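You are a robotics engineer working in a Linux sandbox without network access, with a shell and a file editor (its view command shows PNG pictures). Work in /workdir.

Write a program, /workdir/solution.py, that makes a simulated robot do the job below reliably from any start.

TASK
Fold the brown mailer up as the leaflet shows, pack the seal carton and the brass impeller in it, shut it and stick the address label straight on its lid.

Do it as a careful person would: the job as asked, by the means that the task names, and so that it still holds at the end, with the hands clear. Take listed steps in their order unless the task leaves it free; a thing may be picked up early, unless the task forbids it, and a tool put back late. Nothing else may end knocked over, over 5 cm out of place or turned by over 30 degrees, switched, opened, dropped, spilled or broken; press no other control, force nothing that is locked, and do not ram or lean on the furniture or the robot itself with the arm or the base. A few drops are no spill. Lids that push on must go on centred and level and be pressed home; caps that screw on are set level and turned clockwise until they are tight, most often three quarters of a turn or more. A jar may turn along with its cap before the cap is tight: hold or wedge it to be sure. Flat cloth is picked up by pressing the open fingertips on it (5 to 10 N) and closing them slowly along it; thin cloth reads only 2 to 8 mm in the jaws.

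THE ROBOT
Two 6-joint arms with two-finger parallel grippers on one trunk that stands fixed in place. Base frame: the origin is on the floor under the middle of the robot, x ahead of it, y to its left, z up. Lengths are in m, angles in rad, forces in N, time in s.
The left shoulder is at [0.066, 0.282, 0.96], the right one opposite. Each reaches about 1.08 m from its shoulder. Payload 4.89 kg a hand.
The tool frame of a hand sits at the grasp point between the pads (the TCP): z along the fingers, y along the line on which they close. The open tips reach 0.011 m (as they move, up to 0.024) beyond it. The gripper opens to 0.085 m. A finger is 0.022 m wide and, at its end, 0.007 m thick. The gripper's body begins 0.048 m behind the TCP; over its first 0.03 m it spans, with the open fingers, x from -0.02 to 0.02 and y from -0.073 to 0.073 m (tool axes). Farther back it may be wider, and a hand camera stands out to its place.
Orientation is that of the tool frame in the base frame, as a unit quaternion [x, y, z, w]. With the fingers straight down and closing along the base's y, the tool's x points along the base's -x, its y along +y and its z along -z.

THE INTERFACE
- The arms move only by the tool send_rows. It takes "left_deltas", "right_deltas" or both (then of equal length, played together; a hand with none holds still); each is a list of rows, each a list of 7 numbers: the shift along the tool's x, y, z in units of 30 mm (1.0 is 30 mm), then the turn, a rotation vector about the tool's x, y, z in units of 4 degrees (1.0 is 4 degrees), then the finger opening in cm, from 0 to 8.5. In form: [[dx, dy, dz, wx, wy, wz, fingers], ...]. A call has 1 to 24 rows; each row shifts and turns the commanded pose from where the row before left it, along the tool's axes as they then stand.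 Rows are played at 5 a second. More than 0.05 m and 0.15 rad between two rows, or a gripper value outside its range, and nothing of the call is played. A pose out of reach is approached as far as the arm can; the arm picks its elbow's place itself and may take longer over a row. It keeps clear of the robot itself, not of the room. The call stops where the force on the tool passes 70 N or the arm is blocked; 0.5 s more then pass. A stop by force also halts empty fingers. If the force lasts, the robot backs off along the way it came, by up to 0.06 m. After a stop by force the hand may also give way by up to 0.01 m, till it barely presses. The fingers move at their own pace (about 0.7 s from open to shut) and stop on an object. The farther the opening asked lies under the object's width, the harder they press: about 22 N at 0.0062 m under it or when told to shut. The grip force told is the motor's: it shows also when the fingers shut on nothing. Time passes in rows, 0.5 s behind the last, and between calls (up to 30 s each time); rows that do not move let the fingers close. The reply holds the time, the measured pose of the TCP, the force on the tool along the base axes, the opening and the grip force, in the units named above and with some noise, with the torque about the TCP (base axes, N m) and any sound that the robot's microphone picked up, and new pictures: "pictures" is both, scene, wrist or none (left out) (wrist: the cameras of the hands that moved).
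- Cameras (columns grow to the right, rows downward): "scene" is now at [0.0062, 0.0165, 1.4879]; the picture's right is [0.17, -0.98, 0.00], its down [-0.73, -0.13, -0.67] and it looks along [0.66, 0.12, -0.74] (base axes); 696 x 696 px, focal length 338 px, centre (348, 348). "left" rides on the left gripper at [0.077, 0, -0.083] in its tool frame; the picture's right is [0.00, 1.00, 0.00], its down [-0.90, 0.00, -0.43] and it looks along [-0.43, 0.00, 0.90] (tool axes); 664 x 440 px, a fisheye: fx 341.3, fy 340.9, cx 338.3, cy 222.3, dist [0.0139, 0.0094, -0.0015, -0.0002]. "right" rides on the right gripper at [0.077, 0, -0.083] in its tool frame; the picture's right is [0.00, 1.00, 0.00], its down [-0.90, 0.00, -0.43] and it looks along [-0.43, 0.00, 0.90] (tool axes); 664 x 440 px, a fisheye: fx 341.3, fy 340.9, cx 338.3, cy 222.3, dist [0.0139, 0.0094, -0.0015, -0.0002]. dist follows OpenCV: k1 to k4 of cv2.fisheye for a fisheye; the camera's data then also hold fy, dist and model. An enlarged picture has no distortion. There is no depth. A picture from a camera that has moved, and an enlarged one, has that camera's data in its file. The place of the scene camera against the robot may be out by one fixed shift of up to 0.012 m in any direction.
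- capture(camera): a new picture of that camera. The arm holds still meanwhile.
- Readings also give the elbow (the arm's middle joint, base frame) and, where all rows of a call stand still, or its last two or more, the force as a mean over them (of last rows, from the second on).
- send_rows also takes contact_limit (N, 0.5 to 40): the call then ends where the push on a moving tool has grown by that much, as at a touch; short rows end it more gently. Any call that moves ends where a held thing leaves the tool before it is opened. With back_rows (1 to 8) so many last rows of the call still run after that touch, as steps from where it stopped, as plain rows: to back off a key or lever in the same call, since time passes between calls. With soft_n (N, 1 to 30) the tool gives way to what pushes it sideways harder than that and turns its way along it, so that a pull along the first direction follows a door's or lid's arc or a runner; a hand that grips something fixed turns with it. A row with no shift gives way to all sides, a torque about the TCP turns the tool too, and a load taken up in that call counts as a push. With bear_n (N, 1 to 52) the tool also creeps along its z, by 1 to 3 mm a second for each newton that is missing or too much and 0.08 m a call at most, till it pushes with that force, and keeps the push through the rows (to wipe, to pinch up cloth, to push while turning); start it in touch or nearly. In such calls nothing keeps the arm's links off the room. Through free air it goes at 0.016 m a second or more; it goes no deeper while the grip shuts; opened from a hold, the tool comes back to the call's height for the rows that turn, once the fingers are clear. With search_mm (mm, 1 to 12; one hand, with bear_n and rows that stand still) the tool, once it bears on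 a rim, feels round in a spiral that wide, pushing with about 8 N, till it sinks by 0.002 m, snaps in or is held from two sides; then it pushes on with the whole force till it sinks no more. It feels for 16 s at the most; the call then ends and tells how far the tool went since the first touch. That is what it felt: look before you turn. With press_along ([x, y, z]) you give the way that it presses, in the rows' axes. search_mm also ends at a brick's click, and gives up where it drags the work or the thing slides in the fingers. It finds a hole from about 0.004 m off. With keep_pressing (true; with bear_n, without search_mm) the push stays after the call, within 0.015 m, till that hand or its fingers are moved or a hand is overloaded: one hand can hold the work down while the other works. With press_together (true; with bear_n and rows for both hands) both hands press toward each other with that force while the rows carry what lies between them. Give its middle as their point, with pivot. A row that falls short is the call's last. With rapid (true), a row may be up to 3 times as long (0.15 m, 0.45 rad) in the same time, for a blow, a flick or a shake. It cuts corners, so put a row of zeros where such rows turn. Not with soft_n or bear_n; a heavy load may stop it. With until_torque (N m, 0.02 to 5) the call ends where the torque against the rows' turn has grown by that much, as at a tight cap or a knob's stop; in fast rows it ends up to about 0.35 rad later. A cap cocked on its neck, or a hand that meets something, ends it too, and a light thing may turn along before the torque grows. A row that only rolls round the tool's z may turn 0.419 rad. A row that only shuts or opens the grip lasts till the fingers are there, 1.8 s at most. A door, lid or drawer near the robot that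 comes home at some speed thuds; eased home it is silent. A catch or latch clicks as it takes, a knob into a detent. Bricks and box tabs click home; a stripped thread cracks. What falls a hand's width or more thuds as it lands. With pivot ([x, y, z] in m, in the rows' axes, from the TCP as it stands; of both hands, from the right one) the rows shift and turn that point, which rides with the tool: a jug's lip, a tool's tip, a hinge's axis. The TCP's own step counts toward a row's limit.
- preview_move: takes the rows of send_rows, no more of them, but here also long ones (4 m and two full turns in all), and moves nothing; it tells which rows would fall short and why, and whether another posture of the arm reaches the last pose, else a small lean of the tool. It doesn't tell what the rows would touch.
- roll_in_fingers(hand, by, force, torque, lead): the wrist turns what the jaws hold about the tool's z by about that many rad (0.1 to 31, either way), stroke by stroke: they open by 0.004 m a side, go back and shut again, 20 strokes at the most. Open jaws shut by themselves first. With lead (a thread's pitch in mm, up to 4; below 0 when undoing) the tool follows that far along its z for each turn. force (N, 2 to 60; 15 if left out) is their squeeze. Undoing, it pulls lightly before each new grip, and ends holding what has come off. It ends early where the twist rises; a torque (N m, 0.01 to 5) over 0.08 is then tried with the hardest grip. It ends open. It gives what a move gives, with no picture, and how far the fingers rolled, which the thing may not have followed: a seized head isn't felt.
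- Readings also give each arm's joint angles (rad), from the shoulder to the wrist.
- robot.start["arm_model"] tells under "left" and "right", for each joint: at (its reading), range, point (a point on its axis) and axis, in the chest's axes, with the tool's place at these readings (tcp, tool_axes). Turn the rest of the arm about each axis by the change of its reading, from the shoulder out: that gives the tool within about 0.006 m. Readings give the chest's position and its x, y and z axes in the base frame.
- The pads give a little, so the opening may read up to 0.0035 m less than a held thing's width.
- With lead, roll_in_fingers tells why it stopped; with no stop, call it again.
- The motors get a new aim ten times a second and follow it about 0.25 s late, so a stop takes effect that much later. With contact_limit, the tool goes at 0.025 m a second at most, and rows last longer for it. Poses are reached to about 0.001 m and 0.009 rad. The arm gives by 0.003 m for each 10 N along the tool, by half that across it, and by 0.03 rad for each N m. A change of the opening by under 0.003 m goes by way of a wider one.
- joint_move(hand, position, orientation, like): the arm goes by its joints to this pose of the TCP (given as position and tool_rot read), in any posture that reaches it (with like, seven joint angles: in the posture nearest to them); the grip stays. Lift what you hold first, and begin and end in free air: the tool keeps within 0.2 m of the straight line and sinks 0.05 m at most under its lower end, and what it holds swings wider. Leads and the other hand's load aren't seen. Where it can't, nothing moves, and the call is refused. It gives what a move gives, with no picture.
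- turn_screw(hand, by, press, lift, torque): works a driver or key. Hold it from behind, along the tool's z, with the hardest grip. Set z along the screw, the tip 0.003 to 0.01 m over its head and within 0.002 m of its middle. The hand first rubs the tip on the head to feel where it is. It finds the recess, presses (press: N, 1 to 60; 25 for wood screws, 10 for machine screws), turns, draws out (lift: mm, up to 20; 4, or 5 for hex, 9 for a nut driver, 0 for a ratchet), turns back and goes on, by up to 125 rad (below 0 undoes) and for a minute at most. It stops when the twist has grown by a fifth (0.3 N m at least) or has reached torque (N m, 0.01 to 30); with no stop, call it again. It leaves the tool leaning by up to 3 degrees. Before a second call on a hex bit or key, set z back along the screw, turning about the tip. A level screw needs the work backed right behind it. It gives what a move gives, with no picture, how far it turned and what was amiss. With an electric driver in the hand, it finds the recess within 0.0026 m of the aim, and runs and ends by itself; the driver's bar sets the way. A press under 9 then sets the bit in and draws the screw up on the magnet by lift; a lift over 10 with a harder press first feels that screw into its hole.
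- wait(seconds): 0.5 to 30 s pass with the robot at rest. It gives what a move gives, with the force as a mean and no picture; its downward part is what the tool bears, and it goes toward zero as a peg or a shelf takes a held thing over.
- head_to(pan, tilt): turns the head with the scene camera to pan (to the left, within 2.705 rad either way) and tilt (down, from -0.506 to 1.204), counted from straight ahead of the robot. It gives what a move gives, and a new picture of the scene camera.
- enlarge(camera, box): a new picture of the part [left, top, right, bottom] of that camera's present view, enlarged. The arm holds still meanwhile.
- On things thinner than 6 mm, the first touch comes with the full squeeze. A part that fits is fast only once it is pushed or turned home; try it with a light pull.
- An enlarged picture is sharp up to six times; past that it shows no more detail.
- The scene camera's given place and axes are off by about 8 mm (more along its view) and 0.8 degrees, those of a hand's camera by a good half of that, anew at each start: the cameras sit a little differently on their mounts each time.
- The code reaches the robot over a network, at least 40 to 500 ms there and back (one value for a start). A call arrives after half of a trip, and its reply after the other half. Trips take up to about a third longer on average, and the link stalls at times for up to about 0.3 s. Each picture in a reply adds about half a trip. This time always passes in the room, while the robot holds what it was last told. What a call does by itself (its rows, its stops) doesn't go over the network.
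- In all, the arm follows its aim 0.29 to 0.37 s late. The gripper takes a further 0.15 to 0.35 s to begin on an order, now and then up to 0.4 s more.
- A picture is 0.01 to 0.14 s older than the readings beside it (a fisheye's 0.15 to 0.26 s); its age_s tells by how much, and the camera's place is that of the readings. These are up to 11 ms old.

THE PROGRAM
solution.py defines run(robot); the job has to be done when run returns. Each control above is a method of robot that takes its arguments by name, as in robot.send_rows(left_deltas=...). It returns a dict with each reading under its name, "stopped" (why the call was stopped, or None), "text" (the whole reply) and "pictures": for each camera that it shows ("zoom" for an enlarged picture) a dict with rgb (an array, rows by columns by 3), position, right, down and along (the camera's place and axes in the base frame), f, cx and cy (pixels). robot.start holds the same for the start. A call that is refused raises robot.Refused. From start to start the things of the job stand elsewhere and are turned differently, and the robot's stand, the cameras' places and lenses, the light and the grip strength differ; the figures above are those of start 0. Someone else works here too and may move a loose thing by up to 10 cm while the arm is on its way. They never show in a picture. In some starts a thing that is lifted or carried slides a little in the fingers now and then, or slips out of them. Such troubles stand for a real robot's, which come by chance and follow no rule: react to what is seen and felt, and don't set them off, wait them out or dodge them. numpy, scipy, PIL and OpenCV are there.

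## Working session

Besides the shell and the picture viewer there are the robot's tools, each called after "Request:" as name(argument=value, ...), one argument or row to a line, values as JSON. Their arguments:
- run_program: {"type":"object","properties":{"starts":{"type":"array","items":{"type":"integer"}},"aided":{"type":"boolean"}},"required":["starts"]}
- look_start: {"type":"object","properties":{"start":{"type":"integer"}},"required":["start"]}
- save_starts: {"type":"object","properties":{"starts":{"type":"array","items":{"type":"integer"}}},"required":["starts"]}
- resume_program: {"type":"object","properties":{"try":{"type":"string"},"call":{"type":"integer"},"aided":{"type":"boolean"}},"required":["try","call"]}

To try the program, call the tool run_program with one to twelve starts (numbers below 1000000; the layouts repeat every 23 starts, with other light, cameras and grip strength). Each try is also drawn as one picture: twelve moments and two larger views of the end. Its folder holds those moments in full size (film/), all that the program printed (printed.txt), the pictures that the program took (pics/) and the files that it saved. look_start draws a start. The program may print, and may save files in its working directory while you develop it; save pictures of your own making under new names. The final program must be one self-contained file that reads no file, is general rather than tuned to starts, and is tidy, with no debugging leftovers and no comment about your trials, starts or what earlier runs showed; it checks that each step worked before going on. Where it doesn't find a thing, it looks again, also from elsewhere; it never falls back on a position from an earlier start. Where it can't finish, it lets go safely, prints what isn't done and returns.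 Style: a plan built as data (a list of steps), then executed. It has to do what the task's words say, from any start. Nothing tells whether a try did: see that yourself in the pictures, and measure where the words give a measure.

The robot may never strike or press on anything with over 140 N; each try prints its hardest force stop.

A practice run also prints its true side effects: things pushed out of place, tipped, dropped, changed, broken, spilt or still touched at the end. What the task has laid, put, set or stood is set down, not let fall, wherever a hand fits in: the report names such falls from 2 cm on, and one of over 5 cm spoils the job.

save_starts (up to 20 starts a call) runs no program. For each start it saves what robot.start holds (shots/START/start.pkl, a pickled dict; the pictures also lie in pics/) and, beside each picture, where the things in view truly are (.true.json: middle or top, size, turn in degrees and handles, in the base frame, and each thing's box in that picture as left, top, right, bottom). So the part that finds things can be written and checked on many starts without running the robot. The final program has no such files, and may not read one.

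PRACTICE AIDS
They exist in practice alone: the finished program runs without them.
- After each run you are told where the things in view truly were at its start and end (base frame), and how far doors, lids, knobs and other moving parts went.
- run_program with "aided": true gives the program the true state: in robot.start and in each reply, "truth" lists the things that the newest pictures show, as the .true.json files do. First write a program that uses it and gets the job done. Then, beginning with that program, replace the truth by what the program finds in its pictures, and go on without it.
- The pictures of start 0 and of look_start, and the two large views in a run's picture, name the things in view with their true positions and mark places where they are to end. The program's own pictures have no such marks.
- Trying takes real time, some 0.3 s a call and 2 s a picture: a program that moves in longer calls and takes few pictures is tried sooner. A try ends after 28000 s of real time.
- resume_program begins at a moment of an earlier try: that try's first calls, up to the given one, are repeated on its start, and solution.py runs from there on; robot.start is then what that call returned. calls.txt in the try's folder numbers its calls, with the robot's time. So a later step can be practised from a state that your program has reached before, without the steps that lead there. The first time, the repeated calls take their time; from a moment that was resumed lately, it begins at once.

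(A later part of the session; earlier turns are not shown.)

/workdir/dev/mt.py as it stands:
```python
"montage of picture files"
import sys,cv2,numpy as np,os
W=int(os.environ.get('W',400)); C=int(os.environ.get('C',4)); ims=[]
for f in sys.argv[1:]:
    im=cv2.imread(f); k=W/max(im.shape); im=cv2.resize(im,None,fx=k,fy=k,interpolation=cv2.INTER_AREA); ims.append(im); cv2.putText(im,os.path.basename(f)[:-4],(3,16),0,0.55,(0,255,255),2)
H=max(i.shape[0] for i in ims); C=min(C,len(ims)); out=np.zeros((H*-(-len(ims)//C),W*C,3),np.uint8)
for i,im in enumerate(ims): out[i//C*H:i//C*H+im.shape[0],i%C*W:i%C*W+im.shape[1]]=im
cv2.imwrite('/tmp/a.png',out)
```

```bash
cd /workdir; cat /tmp/d1.txt; for s in 0 9 12; do echo "== $s"; grep -v "^      c" runs/047_start$s/log.txt | cut -c1-150 | tail -n +9 | head -62; done
```

```text
edge 600 y 175
edge 650 y 120
edge 650 y 120
edge 650 y 90
== 0
1 slide_blank: True c20 t31
    fit c22 q0.99 true-est(-0.8 -0.2 z2.0 yaw -0.1 tilt 0)
    fit c36 q0.99 true-est(-0.6 0.8 z1.0 yaw -0.2 tilt 0) Ba 84/84 Li -0/0
2 raise_back: True c36 t77 Ba=84 LBE=-8 RBE=-8
    fit c42 q0.99 true-est(-1.5 0.0 z1.0 yaw -0.1 tilt 0) Ba 83/84 Li 0/0 Fr 54/73
3 raise_front: True c42 t95 Fr=73 Ba=84 LBE=-8 RBE=-8
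    fit c48 q0.98 true-est(-1.2 -0.3 z2.0 yaw -0.1 tilt 0) Ba 82/83 Li 1/0
4 hold_front: True c48 t107 Fr=90 Ba=83 LBE=-8 RBE=-8
    fit c56 q1.00 true-est(-0.9 -0.9 z2.0 yaw -0.1 tilt 0) Ba 74/74 Li -0/0 LFE 90/85 LBE 77/79
5 fold_ears: True c56 t129 Fr=90 Ba=74 LFE=85 LBE=79 RBE=-8
    fit c62 q0.99 true-est(-0.4 -0.9 z2.0 yaw -0.3 tilt 0) Ba 74/74 Li -0/0
6 hold_front: True c62 t144 Fr=90 Ba=74 LFE=85 LBE=79 RBE=-8
    fit c70 q0.99 true-est(-0.5 -0.9 z2.0 yaw -0.3 tilt 0) Ba 75/75 Li -0/0 RFE 90/86 RBE 75/78
7 fold_ears: True c70 t166 Fr=90 Ba=75 LFE=85 LBE=79 RFE=86 RBE=78
    fit c74 q1.00 true-est(-0.6 -0.9 z2.0 yaw -0.3 tilt 0) Ba 83/83 Li 1/1
8 right_back_wall: True c74 t178 Fr=90 Ba=83 LFE=85 LBE=79 RFE=86 RBE=78
    c84 !! heard: click, click
    fit c87 q0.92 true-est(-0.8 -1.1 z2.0 yaw -0.4 tilt 0) Ba 84/84 Li -1/0 RO 89/90
9 roll_side: True c87 t206 Fr=90 Ba=84 LFE=85 LBE=79 RFE=90 RBE=90 RO=90 RT=85 RI=95
    fit c93 q0.95 true-est(-1.2 -0.9 z2.0 yaw 0.3 tilt 0) Ba 83/84 Li 1/0
10 hold_front: True c93 t221 Fr=90 Ba=84 LFE=85 LBE=79 RFE=90 RBE=90 RO=90 RT=85 RI=95
    c98 !! stopped in row 7 (left hand): the held thing left the tool; the commanded pose is now the measured one
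    c101 !! heard: click, click
    fit c105 q0.91 true-est(-1.3 -0.9 z2.0 yaw -0.5 tilt 0) Ba 84/84 Li 0/0 LO 89/90
11 roll_side: True c105 t247 Fr=90 Ba=84 LFE=90 LBE=90 LO=90 LT=91 LI=88 RFE=90 RBE=90 RO=90 RT=84 RI=95
    fit c109 q0.92 true-est(-1.0 -0.8 z1.0 yaw -0.4 tilt 0) Ba 85/84 Li -1/0
12 push_inland: True c109 t255 Ba=84 RT=84 RI=95
    find c111 carton True [ 833. -190.  -49.] true [ 834. -190.  -50.]
    c118 !! stopped in row 1 (right hand): the force on the tool changed by as much as was asked; the commanded pose now lies on the row's line, as fa
    find c123 carton True [684. 101.   0.] true [683. 102.   0.]
    fit c125 q0.93 true-est(-1.2 -0.8 z1.0 yaw -0.4 tilt 0) Ba 85/84 Li -1/0
13 pack: True c125 t280 Ba=84 RT=84 RI=95
    find c127 impeller True [ 728. -190.    0.] true [ 728. -191.   21.]
    c134 !! stopped in row 1 (right hand): the force on the tool changed by as much as was asked; the commanded pose now lies on the row's line, as fa
    find c137 impeller True [679.6  43.    0. ] true [680.  42. -10.]
    fit c139 q0.91 true-est(-1.4 -0.8 z1.0 yaw -0.4 tilt 0) Ba 85/84 Li -1/0
14 pack: True c139 t303 Ba=84 RT=84 RI=95
15 take_wing: True c142 t310 Ba=84 RT=84 RI=95
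    fit c154 q0.90 true-est(-0.8 -0.9 z2.0 yaw 0.1 tilt 0) Ba 85/84 Li -1/-0 Tu 59/57
16 fold_tuck: True c154 t335 Ba=84 Tu=57 RT=84 RI=95
17 take_wing: True c157 t341 Ba=84 Tu=57 RT=84 RI=95
    fit c164 q0.90 true-est(-0.7 -1.0 z1.0 yaw 0.1 tilt 0) Ba 85/84 Li -1/0 LW 49/51 RW 52/54
18 swing_wings: True c164 t359 Ba=84 Tu=57 LW=51 RW=54 RT=84 RI=95
    fit c170 q0.82 true-est(-1.4 -1.3 z1.0 yaw -0.2 tilt 0) Ba 83/84 Li -2/-1 LW 91/94 RW 96/92
19 pinch_wings: True c170 t372 Ba=84 Tu=57 LW=94 RT=84 RI=95
    fit c184 q0.89 true-est(-1.4 -1.2 z1.0 yaw -0.1 tilt 0) Ba 91/84 Li 120/91 Tu 90/88
    fit c186 q0.72 true-est(-0.3 -0.5 z1.0 yaw 0.5 tilt 0) Li 101/91
20 shut_lid: True c186 t400 Ba=84 LW=94 RT=84 RI=95
    label fit q0.99 [857.2 377.3  13.6]
    find c188 label True [857.2 377.3  13.6] true [857. 378. -76.]
    label fit q0.95 [857.  377.2  13.8]
    find c190 label True [857.  377.2  13.8] true [857. 378. -76.]
21 peel_label: False c197 t418 LW=94 RT=84 RI=95
    label fit q0.00 [785.  260.2 -45. ]
    find c199 label False  true [ 785.  338. -147.]
    label fit q0.11 [600.9 336.7  25.3]
    find c202 label False  true [545. 325. -79.]
    c203 !! stopped in row 3 (left hand): the held thing left the tool; the commanded pose is now the measured one
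    c204 !! stopped in row 3 (left hand): the held thing left the tool; the commanded pose is now the measured one
    c205 !! stopped in row 3 (left hand): the held thing left the tool; the commanded pose is now the measured one
    label fit q0.15 [702.6 398.8 -25.9]
    find c208 label False  true [590. 456. -80.]
== 9
1 slide_blank: True c20 t30
    fit c22 q1.00 true-est(0.0 -2.3 z2.0 yaw 0.2 tilt 0)
    fit c36 q0.98 true-est(0.1 -1.6 z1.0 yaw 0.3 tilt 0) Ba 82/83 Li 1/1
2 raise_back: True c36 t77 Ba=83 Tu=2
    fit c42 q1.00 true-est(-0.8 -1.1 z1.0 yaw 0.5 tilt 0) Ba 81/83 Li 2/1 Fr 55/75
3 raise_front: True c42 t95 Fr=75 Ba=83 Tu=2
    fit c48 q1.00 true-est(-0.2 -1.7 z2.0 yaw 0.5 tilt 0) Ba 79/81 Li 2/1
4 hold_front: True c48 t106 Fr=90 Ba=81 Tu=2
    fit c56 q1.00 true-est(-0.2 -1.7 z1.0 yaw -0.2 tilt 0) Ba 72/73 Li 1/0 LFE 90/85 LBE 74/77
5 fold_ears: True c56 t128 Fr=90 Ba=73 Tu=2 LFE=85 LBE=77
    fit c62 q1.00 true-est(0.2 -2.0 z2.0 yaw 0.0 tilt 0) Ba 73/74 Li 1/0
6 hold_front: True c62 t144 Fr=90 Ba=74 Tu=2 LFE=85 LBE=77
    fit c70 q1.00 true-est(0.0 -2.2 z2.0 yaw 0.0 tilt 0) Ba 73/74 Li 0/0 RFE 90/83 RBE 76/78
7 fold_ears: True c70 t165 Fr=90 Ba=74 Tu=2 LFE=85 LBE=77 RFE=83 RBE=78
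    fit c74 q1.00 true-est(-0.7 -2.4 z2.0 yaw 0.1 tilt 0) Ba 80/81 Li 1/1
8 right_back_wall: True c74 t178 Fr=90 Ba=81 LFE=85 LBE=77 RFE=83 RBE=78
    c79 !! stopped in row 7 (right hand): the held thing left the tool; the commanded pose is now the measured one
    c80 !! stopped in row 1 (right hand): the held thing left the tool; the commanded pose is now the measured one
    c87 !! heard: click, click
    fit c94 q0.94 true-est(-0.2 -3.0 z2.0 yaw -0.4 tilt 0) Ba 85/84 Li -1/0 RO 89/90
9 roll_side: True c94 t217 Fr=89 Ba=84 LFE=85 LBE=77 RFE=90 RBE=89 RO=90 RT=90 RI=90
    fit c100 q0.97 true-est(-0.6 -3.3 z2.0 yaw -0.6 tilt 0) Ba 84/84 Li 0/0
10 hold_front: True c100 t231 Fr=90 Ba=84 LFE=85 LBE=77 RFE=90 RBE=89 RO=90 RT=90 RI=90
    c109 !! heard: click, click
    fit c113 q0.93 true-est(0.2 -3.1 z2.0 yaw -0.2 tilt 0) Ba 85/85 Li -1/0 LO 89/90
11 roll_side: True c113 t258 Fr=89 Ba=85 LFE=90 LBE=90 LO=90 LT=92 LI=87 RFE=90 RBE=90 RO=90 RT=90 RI=90
    fit c117 q0.90 true-est(-0.1 -2.3 z1.0 yaw 0.5 tilt 0) Ba 85/85 Li -1/0
12 push_inland: True c117 t266 Ba=85 LI=87
    find c119 carton True [ 762. -312.   15.] true [ 762. -312. -167.]
    c126 !! stopped in row 1 (right hand): the force on the tool changed by as much as was asked; the commanded pose now lies on the row's line, as fa
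    find c131 carton True [694.7  58.8   0. ] true [692.  59. 179.]
    fit c133 q0.91 true-est(-0.5 -2.2 z1.0 yaw 0.6 tilt 0) Ba 85/85 Li -1/0
13 pack: True c133 t290 Ba=85 LI=87
    find c135 impeller True [ 876. -176.    0.] true [ 876. -177.   13.]
    c142 !! stopped in row 1 (right hand): the force on the tool changed by as much as was asked; the commanded pose now lies on the row's line, as fa
    find c145 impeller True [691.7   1.2   0. ] true [691.  -1. -19.]
    fit c147 q0.91 true-est(-0.5 -2.3 z1.0 yaw 0.6 tilt 0) Ba 85/85 Li -1/0
14 pack: True c147 t315 Ba=85 LI=87
15 take_wing: True c150 t323 Ba=85 LI=87
    fit c162 q0.90 true-est(-0.9 -2.8 z1.0 yaw 0.3 tilt 0) Ba 85/85 Li -2/-0 Tu 58/58
16 fold_tuck: True c162 t350 Ba=85 Tu=58 LI=87
17 take_wing: True c165 t356 Ba=85 Tu=58
    fit c172 q0.92 true-est(-0.2 -3.0 z1.0 yaw 0.5 tilt 0) Ba 87/85 Li -5/-0 LW 51/53 RW 51/54
18 swing_wings: True c172 t375 Ba=85 Tu=58 LW=53 RW=54
    fit c178 q0.84 true-est(1.8 -2.5 z1.0 yaw 0.1 tilt 0) Ba 86/85 Li -4/-3 LW 95/94 RW 89/94
19 pinch_wings: True c178 t388 Ba=85 Li=-3 Tu=58 LW=94 RW=94
    fit c192 q0.93 true-est(-0.4 -2.7 z1.0 yaw 0.2 tilt 0) Ba 90/85 Li 156/91 Tu 90/88
    fit c194 q0.76 true-est(-0.1 -0.5 z1.0 yaw 0.6 tilt 0) Li 105/91
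20 shut_lid: True c194 t416 Ba=85 LW=94 RW=94
    label fit q0.99 [858.9 356.5 -15.1]
    find c196 label True [858.9 356.5 -15.1] true [ 858.  358. -105.]
    label fit q0.99 [859.  356.5 -15.3]
    find c198 label True [859.  356.5 -15.3] true [ 858.  358. -105.]
    c203 !! stopped in row 6 (left hand): the force on the tool changed by as much as was asked; the commanded pose now lies on the row's line, as far
21 peel_label: False c205 t434 LW=94 RW=94
    label fit q1.00 [860.2 356.2 -15. ]
    find c207 label True [860.2 356.2 -15. ] true [ 858.  358. -105.]
    label fit q0.99 [859.7 356.  -14.9]
    find c209 label True [859.7 356.  -14.9] true [ 858.  358. -105.]
21 peel_label: False c216 t451 LW=94 RW=94
    label fit q0.23 [988.7 274.9 -21.1]
    find c218 label False  true [808. 351. -50.]
== 12
1 slide_blank: True c20 t36
    fit c22 q1.00 true-est(0.1 0.1 z2.0 yaw -0.3 tilt 0)
    fit c36 q1.00 true-est(0.1 0.3 z1.0 yaw -0.7 tilt 0) Ba 82/83 Li 1/0
2 raise_back: True c36 t87 Ba=83
    fit c42 q1.00 true-est(0.8 0.1 z1.0 yaw -0.5 tilt 0) Ba 81/82 Li 1/0 Fr 52/75
3 raise_front: True c42 t107 Fr=75 Ba=82
    fit c48 q1.00 true-est(1.2 -0.5 z2.0 yaw -0.7 tilt 0) Ba 80/81 Li 1/0
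4 hold_front: True c48 t120 Fr=90 Ba=81
    fit c56 q1.00 true-est(1.1 -0.5 z2.0 yaw -0.7 tilt 0) Ba 73/73 Li 0/0 LFE 90/89 LBE 76/78
5 fold_ears: True c56 t144 Fr=90 Ba=73 LFE=89 LBE=78
    fit c62 q1.00 true-est(-0.2 -0.0 z2.0 yaw 0.0 tilt 0) Ba 73/74 Li 0/0
6 hold_front: True c62 t162 Fr=90 Ba=74 LFE=89 LBE=78
    fit c70 q0.99 true-est(0.8 -0.4 z2.0 yaw 0.1 tilt 0) Ba 73/73 Li 0/0 RFE 90/91 RBE 77/80
7 fold_ears: True c70 t186 Fr=90 Ba=73 LFE=89 LBE=78 RFE=91 RBE=80
    fit c74 q1.00 true-est(0.6 -0.3 z2.0 yaw 0.1 tilt 0) Ba 82/82 Li 1/1
8 right_back_wall: True c74 t200 Fr=90 Ba=82 LFE=89 LBE=78 RFE=91 RBE=80
    c82 !! heard: click, click
    fit c85 q0.94 true-est(0.2 -0.6 z2.0 yaw 0.0 tilt 0) Ba 84/84 Li -1/0 RO 89/90
9 roll_side: True c85 t229 Fr=90 Ba=84 LFE=89 LBE=78 RFE=90 RBE=90 RO=90 RT=86 RI=93
    fit c91 q0.98 true-est(1.1 -0.5 z2.0 yaw -0.2 tilt 0) Ba 84/84 Li 0/0
10 hold_front: True c91 t245 Fr=90 Ba=84 LFE=89 LBE=78 RFE=90 RBE=90 RO=90 RT=86 RI=93
    c100 !! heard: click, click | stopped in row 5 (left hand): the held thing left the tool; the commanded pose is now the measured one
    fit c106 q0.93 true-est(0.7 -0.2 z2.0 yaw -0.0 tilt 0) Ba 84/85 Li 1/0 LO 89/90
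11 roll_side: True c106 t281 Fr=90 Ba=85 LFE=90 LBE=90 LO=90 LT=92 LI=88 RFE=90 RBE=90 RO=90 RT=86 RI=93
    fit c110 q0.95 true-est(0.4 -0.1 z1.0 yaw 0.1 tilt 0) Ba 85/85 Li -1/0
12 push_inland: True c110 t292 Ba=85 RT=86 RI=93
    find c112 carton True [ 831. -349.   -4.] true [ 832. -349.   -5.]
    c119 !! stopped in row 1 (right hand): the force on the tool changed by as much as was asked; the commanded pose now lies on the row's line, as fa
    find c124 carton True [732.   75.4   0. ] true [731.  76.   0.]
    fit c126 q0.95 true-est(0.1 -0.2 z1.0 yaw 0.1 tilt 0) Ba 85/85 Li -1/0
13 pack: True c126 t323 Ba=85 RT=86 RI=93
    find c128 impeller True [ 912. -222.    0.] true [ 912. -222.  125.]
    c135 !! stopped in row 1 (right hand): the force on the tool changed by as much as was asked; the commanded pose now lies on the row's line, as fa
    find c138 impeller True [729.9  19.1   0. ] true [729.  17.  94.]
    fit c140 q0.95 true-est(0.2 -0.2 z1.0 yaw 0.1 tilt 0) Ba 85/85 Li -1/0
14 pack: True c140 t351 Ba=85 RT=86 RI=93
15 take_wing: True c143 t360 Ba=85 RT=86 RI=93
    fit c155 q0.89 true-est(0.1 -0.3 z1.0 yaw -0.2 tilt 0) Ba 85/85 Li -1/0 Tu 56/56
16 fold_tuck: True c155 t388 Ba=85 Tu=56 RT=86 RI=93
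17 take_wing: True c158 t396 Ba=85 Tu=56 RT=86 RI=93
    fit c165 q0.92 true-est(0.6 -0.6 z1.0 yaw -0.4 tilt 0) Ba 86/85 Li -2/1 LW 51/54 RW 52/54
18 swing_wings: True c165 t416 Ba=85 Tu=56 LW=54 RW=54 RT=86 RI=94
    c169 !! stopped in row 4 (left hand): the held thing left the tool; the commanded pose is now the measured one
    fit c172 q0.85 true-est(0.3 -0.8 z1.0 yaw -0.1 tilt 0) Ba 86/85 Li -3/-1 LW 89/92 RW 92/99
19 pinch_wings: True c172 t432 Ba=85 Tu=56 RW=99 RT=86 RI=94
    c177 !! stopped in row 9 (right hand): the held thing left the tool; the commanded pose is now the measured one
    c179 !! stopped in row 6 (right hand): the held thing left the tool; the commanded pose is now the measured one
    c180 !! stopped in row 4 (right hand): the held thing left the tool; the commanded pose is now the measured one
    fit c189 q0.95 true-est(0.7 -0.0 z1.0 yaw -0.1 tilt 0) Ba 90/85 Li 159/91 Tu 90/88
    fit c191 q0.75 true-est(0.6 1.4 z1.0 yaw -0.3 tilt 0) Li 105/91
20 shut_lid: True c191 t468 Ba=85 RW=98 RT=86 RI=94
    label fit q1.00 [889.5 385.9  -3.7]
    find c193 label True [889.5 385.9  -3.7] true [890. 386. -94.]
    label fit q1.00 [889.2 385.6  -4. ]
    find c195 label True [889.2 385.6  -4. ] true [890. 386. -94.]
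    c200 !! stopped in row 7 (left hand): the force on the tool changed by as much as was asked; the commanded pose now lies on the row's line, as far
21 peel_label: False c202 t491 RW=98 RT=86 RI=94
    label fit q1.00 [889.4 386.1  -3.6]
    find c204 label True [889.4 386.1  -3.6] true [890. 386. -94.]
    label fit q1.00 [889.5 385.7  -3.7]
    find c206 label True [889.5 385.7  -3.7] true [890. 386. -94.]
    c211 !! stopped in row 7 (left hand): the force on the tool changed by as much as was asked; the commanded pose now lies on the row's line, as far
```

```bash
cd /workdir; grep -A14 "find c190" runs/047_start0/log.txt | cut -c1-140; echo; grep -A22 "find c198" runs/047_start9/log.txt | cut -c1-140; echo; grep -A36 "find c195" runs/047_start12/log.txt | cut -c1-140; ls runs/047_start0/pics | grep png | tail -22 | tr '\n' ' '; grep -n -i "def peel" -A32 dev/f3.py | head -60
```

```text
    find c190 label True [857.  377.2  13.8] true [857. 378. -76.]
      c191 L[-33.7 -62.7 106.1] F[-0.5 -0.9 -0.4] g46.5 
      c192 L[-33.  -33.9  83.8] F[-0.2 -0.  -0.8] g46.5 
      c193 L[-32.8 -31.7  84.7] F[0.1 1.  0.2] g10.6 
      c194 L[-32.7 -29.   83.7] F[0.  0.7 0.8] g0.4 
      c195 L[-21.5 -29.5 117. ] F[-0.7  0.7 -1. ] g0.4 
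      c196 L[-32.9 -29.5 174.1] F[0.4 0.3 0.1] g0.4 
21 peel_label: False c197 t418 LW=94 RT=84 RI=95
      c198 L[  0.  -48.5 173.1] F[ 0.1 -0.1 -0.7] g45.9 
    label fit q0.00 [785.  260.2 -45. ]
    find c199 label False  true [ 785.  338. -147.]
      c200 L[-291.  -149.9  153.1] F[ 0.1 -0.8 -0.2] g0.3 
    label fit q0.11 [600.9 336.7  25.3]
    find c202 label False  true [545. 325. -79.]
    c203 !! stopped in row 3 (left hand): the held thing left the tool; the commanded pose is now the measured one

    find c198 label True [859.  356.5 -15.3] true [ 858.  358. -105.]
      c199 L[-33.1 -64.4 106.5] F[ 0.1  0.  -0.2] g46.8 
      c200 L[-33.1 -30.4  83.6] F[ 0.3  1.1 -0.4] g46.8 
      c201 L[-32.4 -31.3  84.7] F[ 0.1 -0.1 -0.3] g10.3 
      c202 L[-33.5 -29.3  83.4] F[0.3 0.1 0. ] g0.4 
    c203 !! stopped in row 6 (left hand): the force on the tool changed by as much as was asked; the commanded pose now lies on the row's li
      c203 L[-28.8 -29.   91. ] F[ 0.5  2.2 -0.4] g0.4 touch
      c204 L[-28.9 -29.1  90.6] F[ 0.2  0.1 -0. ] g29.7 
      c205 L[-16.1 -79.6 119.1] F[ 0.3 -0.3  0. ] g29.7 
21 peel_label: False c205 t434 LW=94 RW=94
      c206 L[ -2.  -50.2 173.1] F[-0.   0.  -0.3] g45.8 
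    label fit q1.00 [860.2 356.2 -15. ]
    find c207 label True [860.2 356.2 -15. ] true [ 858.  358. -105.]
      c208 L[-32.3 -85.7 144.1] F[ 0.4 -0.4  1.1] g45.8 
    label fit q0.99 [859.7 356.  -14.9]
    find c209 label True [859.7 356.  -14.9] true [ 858.  358. -105.]
      c210 L[-31.6 -65.  105.3] F[-0.4 -0.4 -0.5] g45.8 
      c211 L[-32.7 -30.9  84.8] F[-0.7  0.  -0.2] g45.8 
      c212 L[-32.7 -31.   84.8] F[ 0.2 -0.  -0.1] g9.9 
      c213 L[-32.8 -28.8  83.3] F[ 0.   0.1 -0. ] g0.8 
      c214 L[-21.7 -30.  115.3] F[0.1 0.  0.4] g0.8 
      c215 L[-32.7 -29.  173.4] F[ 0.1  0.2 -0.1] g0.8 
21 peel_label: False c216 t451 LW=94 RW=94

    find c195 label True [889.2 385.6  -4. ] true [890. 386. -94.]
      c196 L[-33.  -64.8 106.4] F[-0.   0.3  0.5] g46.0 
      c197 L[-33.1 -31.9  85.2] F[-0.4  0.1 -0.2] g46.0 
      c198 L[-33.1 -32.   85.2] F[ 0.1 -0.3  0.1] g9.9 
      c199 L[-33.  -29.5  84.2] F[0.1 0.8 1.1] g0.2 
    c200 !! stopped in row 7 (left hand): the force on the tool changed by as much as was asked; the commanded pose now lies on the row's li
      c200 L[-28.  -29.7  91.7] F[ 1.6  2.3 -0.1] g0.2 touch
      c201 L[-29.9 -29.8  91.9] F[ 0.6  0.2 -0. ] g29.8 
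      c202 L[-14.5 -82.  121.4] F[-0.5 -0.   1.1] g29.8 
21 peel_label: False c202 t491 RW=98 RT=86 RI=94
      c203 L[  0.4 -48.7 173.7] F[ 0.1  0.1 -0.5] g46.0 
    label fit q1.00 [889.4 386.1  -3.6]
    find c204 label True [889.4 386.1  -3.6] true [890. 386. -94.]
      c205 L[-33.  -86.9 144.5] F[ 0.2 -0.7  0.8] g46.0 
    label fit q1.00 [889.5 385.7  -3.7]
    find c206 label True [889.5 385.7  -3.7] true [890. 386. -94.]
      c207 L[-31.5 -65.4 105.5] F[-0.5 -0.1 -0.5] g46.0 
      c208 L[-34.6 -30.9  85.5] F[-0.1 -0.4 -0.7] g46.0 
      c209 L[-32.6 -31.7  84.3] F[-0.2  0.8 -0.3] g10.1 
      c210 L[-32.6 -29.   83.5] F[-0.1  1.4  1.7] g0.5 
    c211 !! stopped in row 7 (left hand): the force on the tool changed by as much as was asked; the commanded pose now lies on the row's li
      c211 L[-28.  -30.1  90.9] F[-0.7  1.1 -0.7] g0.5 touch
      c212 L[-29.1 -30.1  91.8] F[0.1 0.3 0.2] g30.0 
      c213 L[-15.2 -81.  119.7] F[-0.1 -0.3  0.3] g30.0 
21 peel_label: False c213 t509 RW=98 RT=86 RI=94
      c214 L[ -0.7 -50.1 173.9] F[ 0.2 -0.  -0.7] g46.1 
    label fit q1.00 [885.8 386.2   0.1]
    find c215 label True [885.8 386.2   0.1] true [886. 386. -90.]
      c216 L[-34.1 -87.3 144.7] F[-0.3 -0.8  0.9] g46.1 
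    label fit q1.00 [885.9 386.1   0.1]
    find c217 label True [885.9 386.1   0.1] true [886. 386. -90.]
      c218 L[-34.6 -65.9 106.6] F[ 0.5 -1.  -0.1] g46.1 
      c219 L[-33.1 -31.4  84. ] F[ 0.3 -0.1 -0.3] g46.1 
      c220 L[-33.1 -31.5  84. ] F[ 0.1  0.  -0.1] g10.0 
      c221 L[-33.2 -28.8  83.2] F[0.1 1.  1.4] g0.4 
    c222 !! stopped in row 7 (left hand): the force on the tool changed by as much as was asked; the commanded pose now lies on the row's li
      c222 L[-27.7 -29.2  91.3] F[ 1.1 -0.6  0. ] g0.4 touch
151_zoom.png 154_right.png 164_right.png 167_zoom.png 183_zoom.png 194_zoom.png 201_zoom.png 216_zoom.png 217_left.png 219_right.png 221_left.png 223_left.png 230_left.png 232_left.png 235_left.png 236_zoom.png 241_left.png 242_zoom.png 250_left.png 251_zoom.png 253_left.png 254_zoom.png 19:    def peeled(a1, a2=0, a3=0):
20-        return but(swung(g(), vec(-15.8, 0, 75), [0, a1, 0]), dx=31.7 * (2 - cosd(a2) - cosd(a3)), dz=31.7 * (sind(a2) + sind(a3)))
21-    b.go(hand, *[peeled(*a) for a in ((8,), (16,), (24,), (24, 5), (24, 10), (24, 17), (24, 24), (24, 24, 8), (24, 24, 16), (24, 24, 24))], still=1, contact_limit=8); b.log('peeled', hand)
22-    b.go(hand, but(peeled(24, 24, 24), dz=20), but(g(), dz=90), step=20); b.log('free', hand)
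23-    b.frame = box
24-
25-def lay_label(b, hand):
26-    hand = 'left'; b.snap('before', p=(19, 0, 80), w=75); b.frame = b.true; v = dict(p=(19, 0, 80), w=45); Z = 65.5
27-    def g(a, pitch=35, gap=0): return by_tab(19.5 - 33, 47.5 - 63.3 * cosd(a), Z + 63.3 * sind(a), pitch, gap)
28-    def rep(n): b.log(n); print('   ', lab(b))
29-    view = pose(190, -5, 75, az=0, lx=62, gap=85); side = lambda n: wrist_view(b, n, 'right', (188, 20, 488, 320))
30-    b.go(hand, but(g(50), dx=-110, dz=45), but(g(50), dz=25), still=2); b.go('right', but(view, dz=50), view); side('over'); b.robot.capture(camera='scene'); b.wait(0.5); rep('over')
31-    for a in (45, 30, 15, 0):
32-        b.go(hand, g(a + 7), g(a), step=8, still=1); rep('at %d' % a)
33-        if a in (45, 0): side('at %d' % a)
34-    t = pose(48, 0, Z, az=0, lx=35)
35-    b.go('right', but(t, x=120, dz=40), but(t, dz=30), but(t, dz=13)); b.press('right', 8); rep('pressed'); b.snap('pressed', **v)
36-    for gap in (4, 8, 14):
37-        b.go(hand, g(0, 35, gap), still=3); rep('open %d' % gap)
38-    wrist_view(b, 'open')
39-    for d in (4, 10, 20, 45):
40-        b.go(hand, drawn_back(g(0, 35, 14), d), step=5, still=1); rep('back %d' % d)
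41-        if d in (10, 45): wrist_view(b, 'back')
42-    b.go('right', but(t, dz=30), view); side('free'); b.snap('end', **v); b.wait(0.5); rep('end')
43-STAGE.update(A=take_label, D=lay_label)
```

```bash
cd /workdir; P=runs/047_start0/pics; W=520 C=3 python3 dev/mt.py $P/216_zoom.png $P/217_left.png $P/219_right.png $P/221_left.png $P/223_left.png $P/230_left.png
```

```text
(no output)
```

View /tmp/a.png

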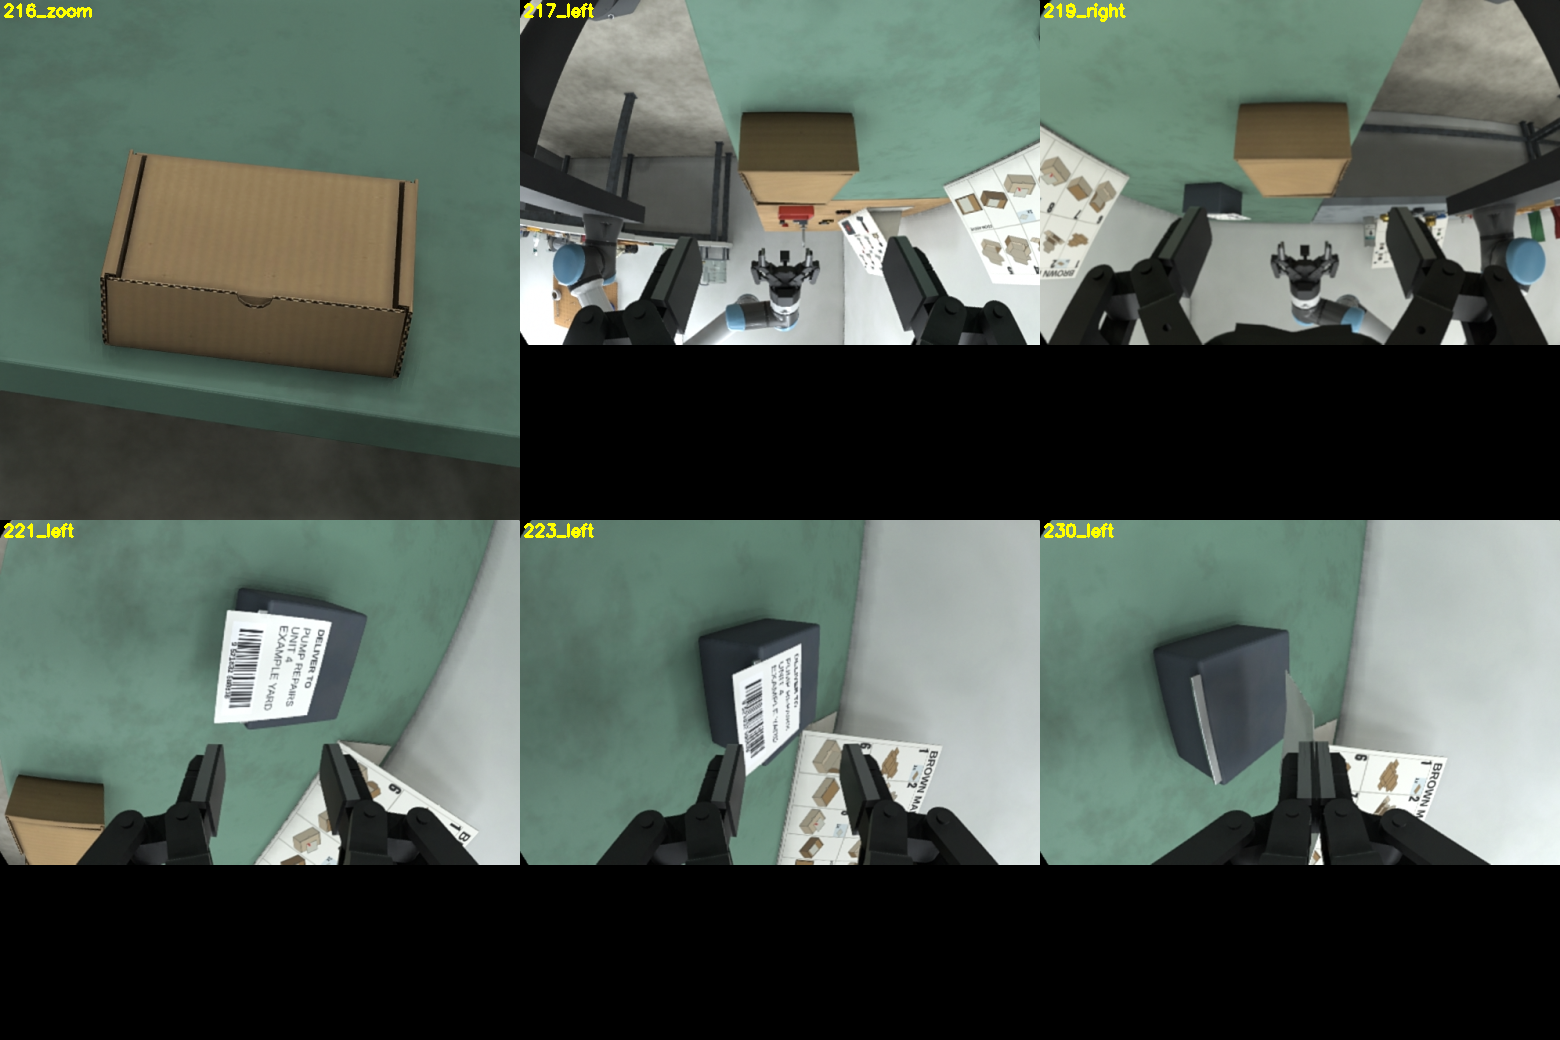

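```bash
cd /workdir; sed -n 1,18p dev/f3.py; for d in $(grep -l -i "peel\|label" runs/04[0-4]*/printed.txt runs/03[5-9]*/printed.txt); do echo "== $d"; cut -c1-170 $d | head -24; done
```

```text
def wrist_view(b, name, hand='left', box=(178, 110, 498, 430)):
    b.n += 1
    if b.local: return
    im = b.robot.enlarge(camera=hand, box=list(box))['pictures']['zoom']['rgb'][:, :, ::-1].copy(); cv2.putText(im, '%d %s' % (b.n, name), (5, 25), 0, 0.8, (0, 255, 255), 2); cv2.imwrite('s%02d.png' % b.n, im)

def lab(b):
    return ' '.join('%s%s y%.0f/%d z%s' % (t['name'][:3], b.frame.local(1000 * np.array(t['centre'])).round(), t['yaw'] + 90 - b.frame.yaw, t['tilt'], 1000 * np.array(t['foot_top_z']) - 740) for t in b.reading['truth'] if t['name'] in ('address label', 'brown mailer'))

def by_tab(x, y, z, pitch, gap=0):
    "holding the label's tab, whose root lies at x, y, z"
    return opened(pose(x, y - 16 * cosd(pitch), z + 16 * sind(pitch), az=-180, ly=pitch - 90), gap)

def take_label(b, hand):
    hand = 'left'; box = b.frame; b.frame = Frame(857, 378, -76 + 90)
    g = lambda gap=0: by_tab(-33, -15.8, 75, 32, gap)
    b.go(hand, but(drawn_back(g(46), 70), dz=30), drawn_back(g(46), 40)); b.go(hand, g(46), step=15, still=1)
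    b.go(hand, g(10), still=1); b.go(hand, g(), still=4); b.log('shut', hand)
== runs/044_start0/printed.txt
  c1 t313 #1 start @[-17.  56.   1.] -1/0 LBE=90 LIW=86 LLW=95 LOW=90 LWT=93 RBE=90 RFE=90 RIW=90 RLW=95 ROW=90 RWT=89
  c3 t318 top @[0. 0. 1.] 0/0 BW=85 LIW=86 LLW=95 RLW=95 TF=59 L[-98.    0.3  63.4] F[-0.  -2.3 10.7]
  c6 t322 #2 44 @[0. 0. 1.] 0/0 LIW=86 LLW=95 Lid=41 RLW=95 TF=59
  c8 t324 #3 52 @[0. 0. 1.] 0/0 LIW=86 LLW=95 Lid=48 RLW=95 TF=114
52 t=324 L[-98.4   0.8  63.2] F[ 0.5 -0.5 15.2] R[ 19.  -19.8 106.9] F[-2.1 -1.8  3.5] g40.8 
  c10 t326 #4 66 @[0. 0. 1.] 0/0 LIW=86 LLW=95 Lid=61 RLW=95 TF=110
66 t=326 L[-98.4   0.8  63.2] F[ 0.3 -0.4 15.8] R[ 18.3 -27.9  90.3] F[1.  0.1 1.5] g42.1 
  !! stopped in row 4 (right hand): the held thing left the tool; the commanded pose is now the measured one
  c13 t329 #5 85 @[0. 0. 1.] 0/0 LIW=86 LLW=95 Lid=83 RLW=95 TF=96
  c14 t331 90 @[0. 0. 1.] 0/0 LIW=86 LLW=95 Lid=90 RLW=95 TF=90 R[ 20.2 -39.7  71.8] F[-1.1 -0.1  2.7] g39.9
  c15 t332 94 @[0. 0. 1.] 0/0 LIW=86 LLW=95 Lid=91 RLW=95 TF=88 R[ 20.1 -38.1  68.9] F[-0.4  1.3  5.9] g40.5
  c16 t334 97 @[0. 0. 1.] 0/0 LIW=86 LLW=95 Lid=91 RLW=95 TF=88 R[ 20.3 -36.8  67.2] F[-1.   4.2  9.5] g42.0
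  c17 t334 #6 shut @[0. 0. 1.] 0/0 LIW=86 LLW=95 Lid=91 RLW=95 TF=88
  c19 t339 eased @[0. 0. 1.] 0/0 LIW=86 LLW=95 Lid=91 RLW=95 TF=88 R[ 20.7 -39.5  76.8] F[ 0.5  0.3 -0.3] g40.0
  c22 t345 #7 end @[0. 0. 1.] 0/0 LIW=86 LLW=95 RLW=95
shut t=354 L[-33.3 -29.1  83.6] F[0.5 1.  1.2] 
peeled t=356 L[-22.9 -29.4 115.4] F[ 0.7  1.1 -0.1] 
free t=358 L[-33.2 -30.6 172.7] F[-1.1  0.6 -0.2] 
  c29 t358 #8 before @[0. 0. 1.] 0/0 Lid=91 RLW=95 TF=88
over t=365 L[-14.3  -8.7 149.2] F[ 0.1 -0.   0.2] R[190.5  -4.7  75.4] F[ 0.  -0.2  0.1] g85.0 
    bro[0. 0. 1.] y0/0 z[0. 3.] add[ 19.  10. 124.] y-5/49 z[ 86. 163.]
at 45 t=366 L[-14.1  -9.6 118.8] F[-0.7 -0.5  0.2] R[190.6  -4.7  75.4] F[-0.3  0.3  0. ] g85.0 
    bro[0. 0. 1.] y0/0 z[0. 3.] add[20. 13. 98.] y-3/41 z[ 66. 130.]
at 30 t=368 L[-12.8 -20.  104.5] F[-0.2  0.1 -0.7] R[190.5  -4.7  75.4] F[ 1.  -0.2  0.5] g85.0 
== runs/035_start0/printed.txt
  c1 t313 #1 start @[-17.  56.   1.] -1/0 LBE=90 LFE=90 LIW=86 LLW=95 LOW=90 LWT=93 RFE=90 RIW=90 RLW=95 ROW=90 RWT=89
  c3 t318 top @[0. 0. 1.] 0/0 BW=85 LIW=86 LLW=95 RLW=95 TF=59 L[-98.1  -0.2  63.4] F[ 0.1 -2.6 11. ]
  c6 t322 #2 44 @[0. 0. 1.] 0/0 LIW=86 LLW=95 Lid=41 RLW=95 TF=59
  c8 t324 #3 52 @[1. 0. 1.] 0/0 LIW=86 LLW=95 Lid=50 RLW=95 TF=115
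52 t=324 L[-97.9   0.6  63.2] F[-0.6 -2.1 13.7] R[ 19.4 -20.2 104.3] F[ 1.8 -3.3  2.1] g40.4 
  c10 t326 #4 66 @[1. 0. 1.] 0/0 LIW=86 LLW=95 Lid=63 RLW=95 TF=110
66 t=326 L[-98.    0.6  63.2] F[-0.9 -0.5 14. ] R[ 19.6 -28.4  88.1] F[-3.   2.1  2.8] g42.2 
  !! stopped in row 4 (right hand): the held thing left the tool; the commanded pose is now the measured one
  c13 t329 #5 85 @[1. 0. 1.] 0/0 LIW=86 LLW=95 Lid=84 RLW=95 TF=95
  c14 t330 90 @[1. 0. 1.] 0/0 LIW=86 LLW=95 Lid=90 RLW=95 TF=90 R[ 20.  -39.2  71.5] F[-1.3 -0.3  2.6] g39.5
  c15 t332 94 @[1. 0. 1.] 0/0 LIW=86 LLW=95 Lid=91 RLW=95 TF=88 R[ 20.  -38.1  68.5] F[-0.5  1.5  6.6] g40.5
  c16 t334 97 @[1. 0. 1.] 0/0 LIW=86 LLW=95 Lid=91 RLW=95 TF=88 R[ 20.2 -36.5  67.1] F[-1.1  4.6  9.9] g41.5
  c17 t334 #6 shut @[1. 0. 1.] 0/0 LIW=86 LLW=95 Lid=91 RLW=95 TF=88
  c19 t339 eased @[1. 0. 1.] 0/0 LIW=86 LLW=95 Lid=91 RLW=95 TF=88 R[ 20.7 -39.4  76. ] F[ 0.5 -0.8 -0.5] g39.3
  c22 t345 #7 end @[1. 0. 1.] 0/0 LIW=86 LLW=95 RLW=95
shut t=354 L[ -0.4 -29.3  83.6] F[0.  0.5 1.8] 
up t=357 L[ -0.2 -14.9  90.8] F[2.9 3.  1.6] 
peel 6 t=358 L[  0.1 -13.8  91.2] F[ 2.  -9.3 -5.3] 
peel 12 t=359 L[-0.3 -7.9 98.5] F[  2.1 -10.3  -1.7] 
peel 24 t=360 L[ -0.    3.9 111.8] F[ 3.5 -8.5 -1.8] 
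peel 40 t=362 L[  0.1  20.9 126.1] F[ 4.1 -3.9 -5.3] 
peel 66 t=364 L[ -0.3  50.6 153.2] F[ -0.3  -1.4 -20.6] 
free t=366 L[ -0.7  49.9 204.8] F[ -0.3  -2.1 -17.9] 
[('address', array([ -1.,  56., 162.]), 0.0, 62, [0.858, 0.946])]
== runs/036_start0/printed.txt
pitch 90
shut t=9 L[ -0.4 -29.   83.5] F[ 0.1 -0.   0. ] 
up t=12 L[ -0.4 -16.4  90. ] F[-0.6  1.2 -2.8] 
arc 4 t=14 L[ -0.2 -16.2  90.3] F[ 1.   0.2 -7.7] 
     [  0.  -15.7  93.2] [('address', array([ 0.,  0., 91.]), 0), ('label f', array([-1., 35., 37.]), 0)]
arc 8 t=15 L[ -0.3 -16.1  91.3] F[  2.8   0.5 -11.4] 
     [  0.  -15.5  95.4] [('address', array([ 0.,  0., 91.]), 0), ('label f', array([-1., 35., 38.]), 0)]
arc 12 t=17 L[ -0.3 -14.9  93.5] F[  1.5   2.5 -12.5] 
     [  0.  -15.1  97.6] [('address', array([-1.,  1., 93.]), 1), ('label f', array([-0., 36., 39.]), 1)]
arc 16 t=19 L[ -0.3 -13.6  95.5] F[  1.2   2.6 -12.4] 
     [  0.  -14.6  99.7] [('address', array([-0.,  2., 94.]), 2), ('label f', array([-0., 36., 40.]), 2)]
arc 21 t=21 L[ -1.1 -13.2  97.8] F[  1.9   3.7 -13.7] 
     [  0.  -13.7 102.4] [('address', array([-1.,  3., 95.]), 3), ('label f', array([-1., 36., 40.]), 3)]
== runs/036_start12/printed.txt
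pitch 112
shut t=11 L[  0.8 -28.9  84.1] F[ 0.3 -0.3 -0. ] 
  !! left hand out of reach, approached as far as the arm can: row 10 (row 10: joint 3 at its end (1 is at the shoulder); short by 0.002 m and 0.052 rad)
up t=14 L[  0.5 -10.7  89.8] F[-0.7 -1.2 -2.6] 
arc 4 t=16 L[  0.4 -10.6  90. ] F[ 0.1 -2.9 -6.6] 
     [ 0.  -9.7 92. ] [('address', array([ 0.,  0., 90.]), 0), ('label f', array([-1., 36., 37.]), 0)]
arc 8 t=18 L[ 0.5 -9.6 92. ] F[ 0.2 -1.8 -9.3] 
     [ 0.  -9.5 94.2] [('address', array([-0.,  2., 92.]), 1), ('label f', array([ 0., 36., 38.]), 1)]
arc 12 t=20 L[ 0.5 -8.9 93.6] F[  0.    1.4 -11.7] 
     [ 0.  -9.1 96.4] [('address', array([-0.,  2., 93.]), 2), ('label f', array([ 0., 37., 39.]), 2)]
arc 16 t=22 L[ 0.8 -8.4 94.8] F[  0.1   2.6 -12.6] 
     [ 0.  -8.6 98.6] [('address', array([-0.,  3., 93.]), 2), ('label f', array([ 0., 37., 40.]), 2)]
arc 21 t=25 L[ 0.6 -8.  97.7] F[  0.1   3.8 -13.7] 
     [  0.   -7.7 101.2] [('address', array([-0.,  4., 95.]), 3), ('label f', array([-1., 38., 41.]), 3)]
== runs/036_start7/printed.txt
pitch 60
shut t=11 L[ -0.6 -29.8  84.1] F[-0.1  0.5  0.6] 
up t=14 L[ -0.3 -24.6  89.9] F[-1.9  0.1  3.7] 
arc 4 t=16 L[ -0.3 -24.4  90. ] F[-0.6  0.7 -1.6] 
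     [  0.  -23.7  91.1] [('address', array([ 0.,  0., 89.]), 0), ('label f', array([-0., 35., 37.]), 0)]
arc 8 t=18 L[ -0.3 -24.3  90.6] F[-0.  -0.7 -8.2] 
     [  0.  -23.5  93.3] [('address', array([ 0.,  0., 89.]), 0), ('label f', array([-0., 35., 37.]), 0)]
arc 12 t=20 L[ -0.4 -23.1  92.1] F[  0.3  -0.5 -10.4] 
     [  0.  -23.1  95.4] [('address', array([-0.,  1., 90.]), 1), ('label f', array([-0., 36., 38.]), 1)]
arc 16 t=22 L[ -0.2 -22.   93.9] F[  0.2   1.1 -11.4] 
     [  0.  -22.6  97.6] [('address', array([ 0.,  2., 92.]), 2), ('label f', array([ 1., 36., 39.]), 2)]
arc 21 t=24 L[ -0.3 -20.5  96.1] F[  0.6   2.5 -12.6] 
     [  0.  -21.7 100.2] [('address', array([-0.,  4., 93.]), 3), ('label f', array([ 0., 37., 40.]), 3)]
arc 28 t=26 L[ -0.3 -18.9  98.6] F[  0.5   3.8 -14. ] 
     [  0.  -20.1 103.7] [('address', array([ 0.,  5., 95.]), 4), ('label f', array([-0., 38., 42.]), 4)]
== runs/036_start9/printed.txt
pitch 32
shut t=10 L[  0.9 -29.4  83.7] F[-0.4  1.2  1.8] 
up t=11 L[  0.9 -29.3  83.6] F[-0.3  2.   2.4] 
arc 4 t=13 L[  1.1 -28.8  83.8] F[ 0.4  0.7 -4. ] 
     [  0.  -29.3  85.7] [('address', array([ 0.,  0., 84.]), 0), ('label f', array([-0., 35., 37.]), 0)]
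arc 8 t=15 L[  1.2 -28.2  85.6] F[ -0.3   1.4 -11.9] g1.2 
     [  0.  -29.1  87.9] [('address', array([ 0.,  0., 84.]), 0), ('label f', array([-0., 35., 38.]), 0)]
arc 12 t=16 L[  1.4 -27.4  86.8] F[ -1.3   3.3 -13. ] g1.2 
     [  0.  -28.7  90.1] [('address', array([ 1.,  1., 86.]), 1), ('label f', array([ 1., 36., 38.]), 1)]
== runs/039_start7/printed.txt
mode roll
Traceback (most recent call last):
  File "solution.py", line 515, in run
    b = Dev(robot); peel_test(b, 0)
                    ~~~~~~~~~^^^^^^
  File "solution.py", line 511, in peel_test
    to(p, 2)
    ~~^^^^^^
  File "solution.py", line 502, in to
    b.target[hand], a = b.frame.to_base(p), b.target[hand]; b.send(left_deltas=[b.row(a, b.target[hand])] + [[0] * 7] * rows)
                                                            ~~~~~~^^^^^^^^^^^^^^^^^^^^^^^^^^^^^^^^^^^^^^^^^^^^^^^^^^^^^^^^^^^
  File "solution.py", line 199, in send
    r = super().send(**k); s.calls += 1
  File "solution.py", line 121, in send
    self.reading = self.robot.send_rows(**call)
                   ~~~~~~~~~~~~~~~~~~~~^^^^^^^^
```

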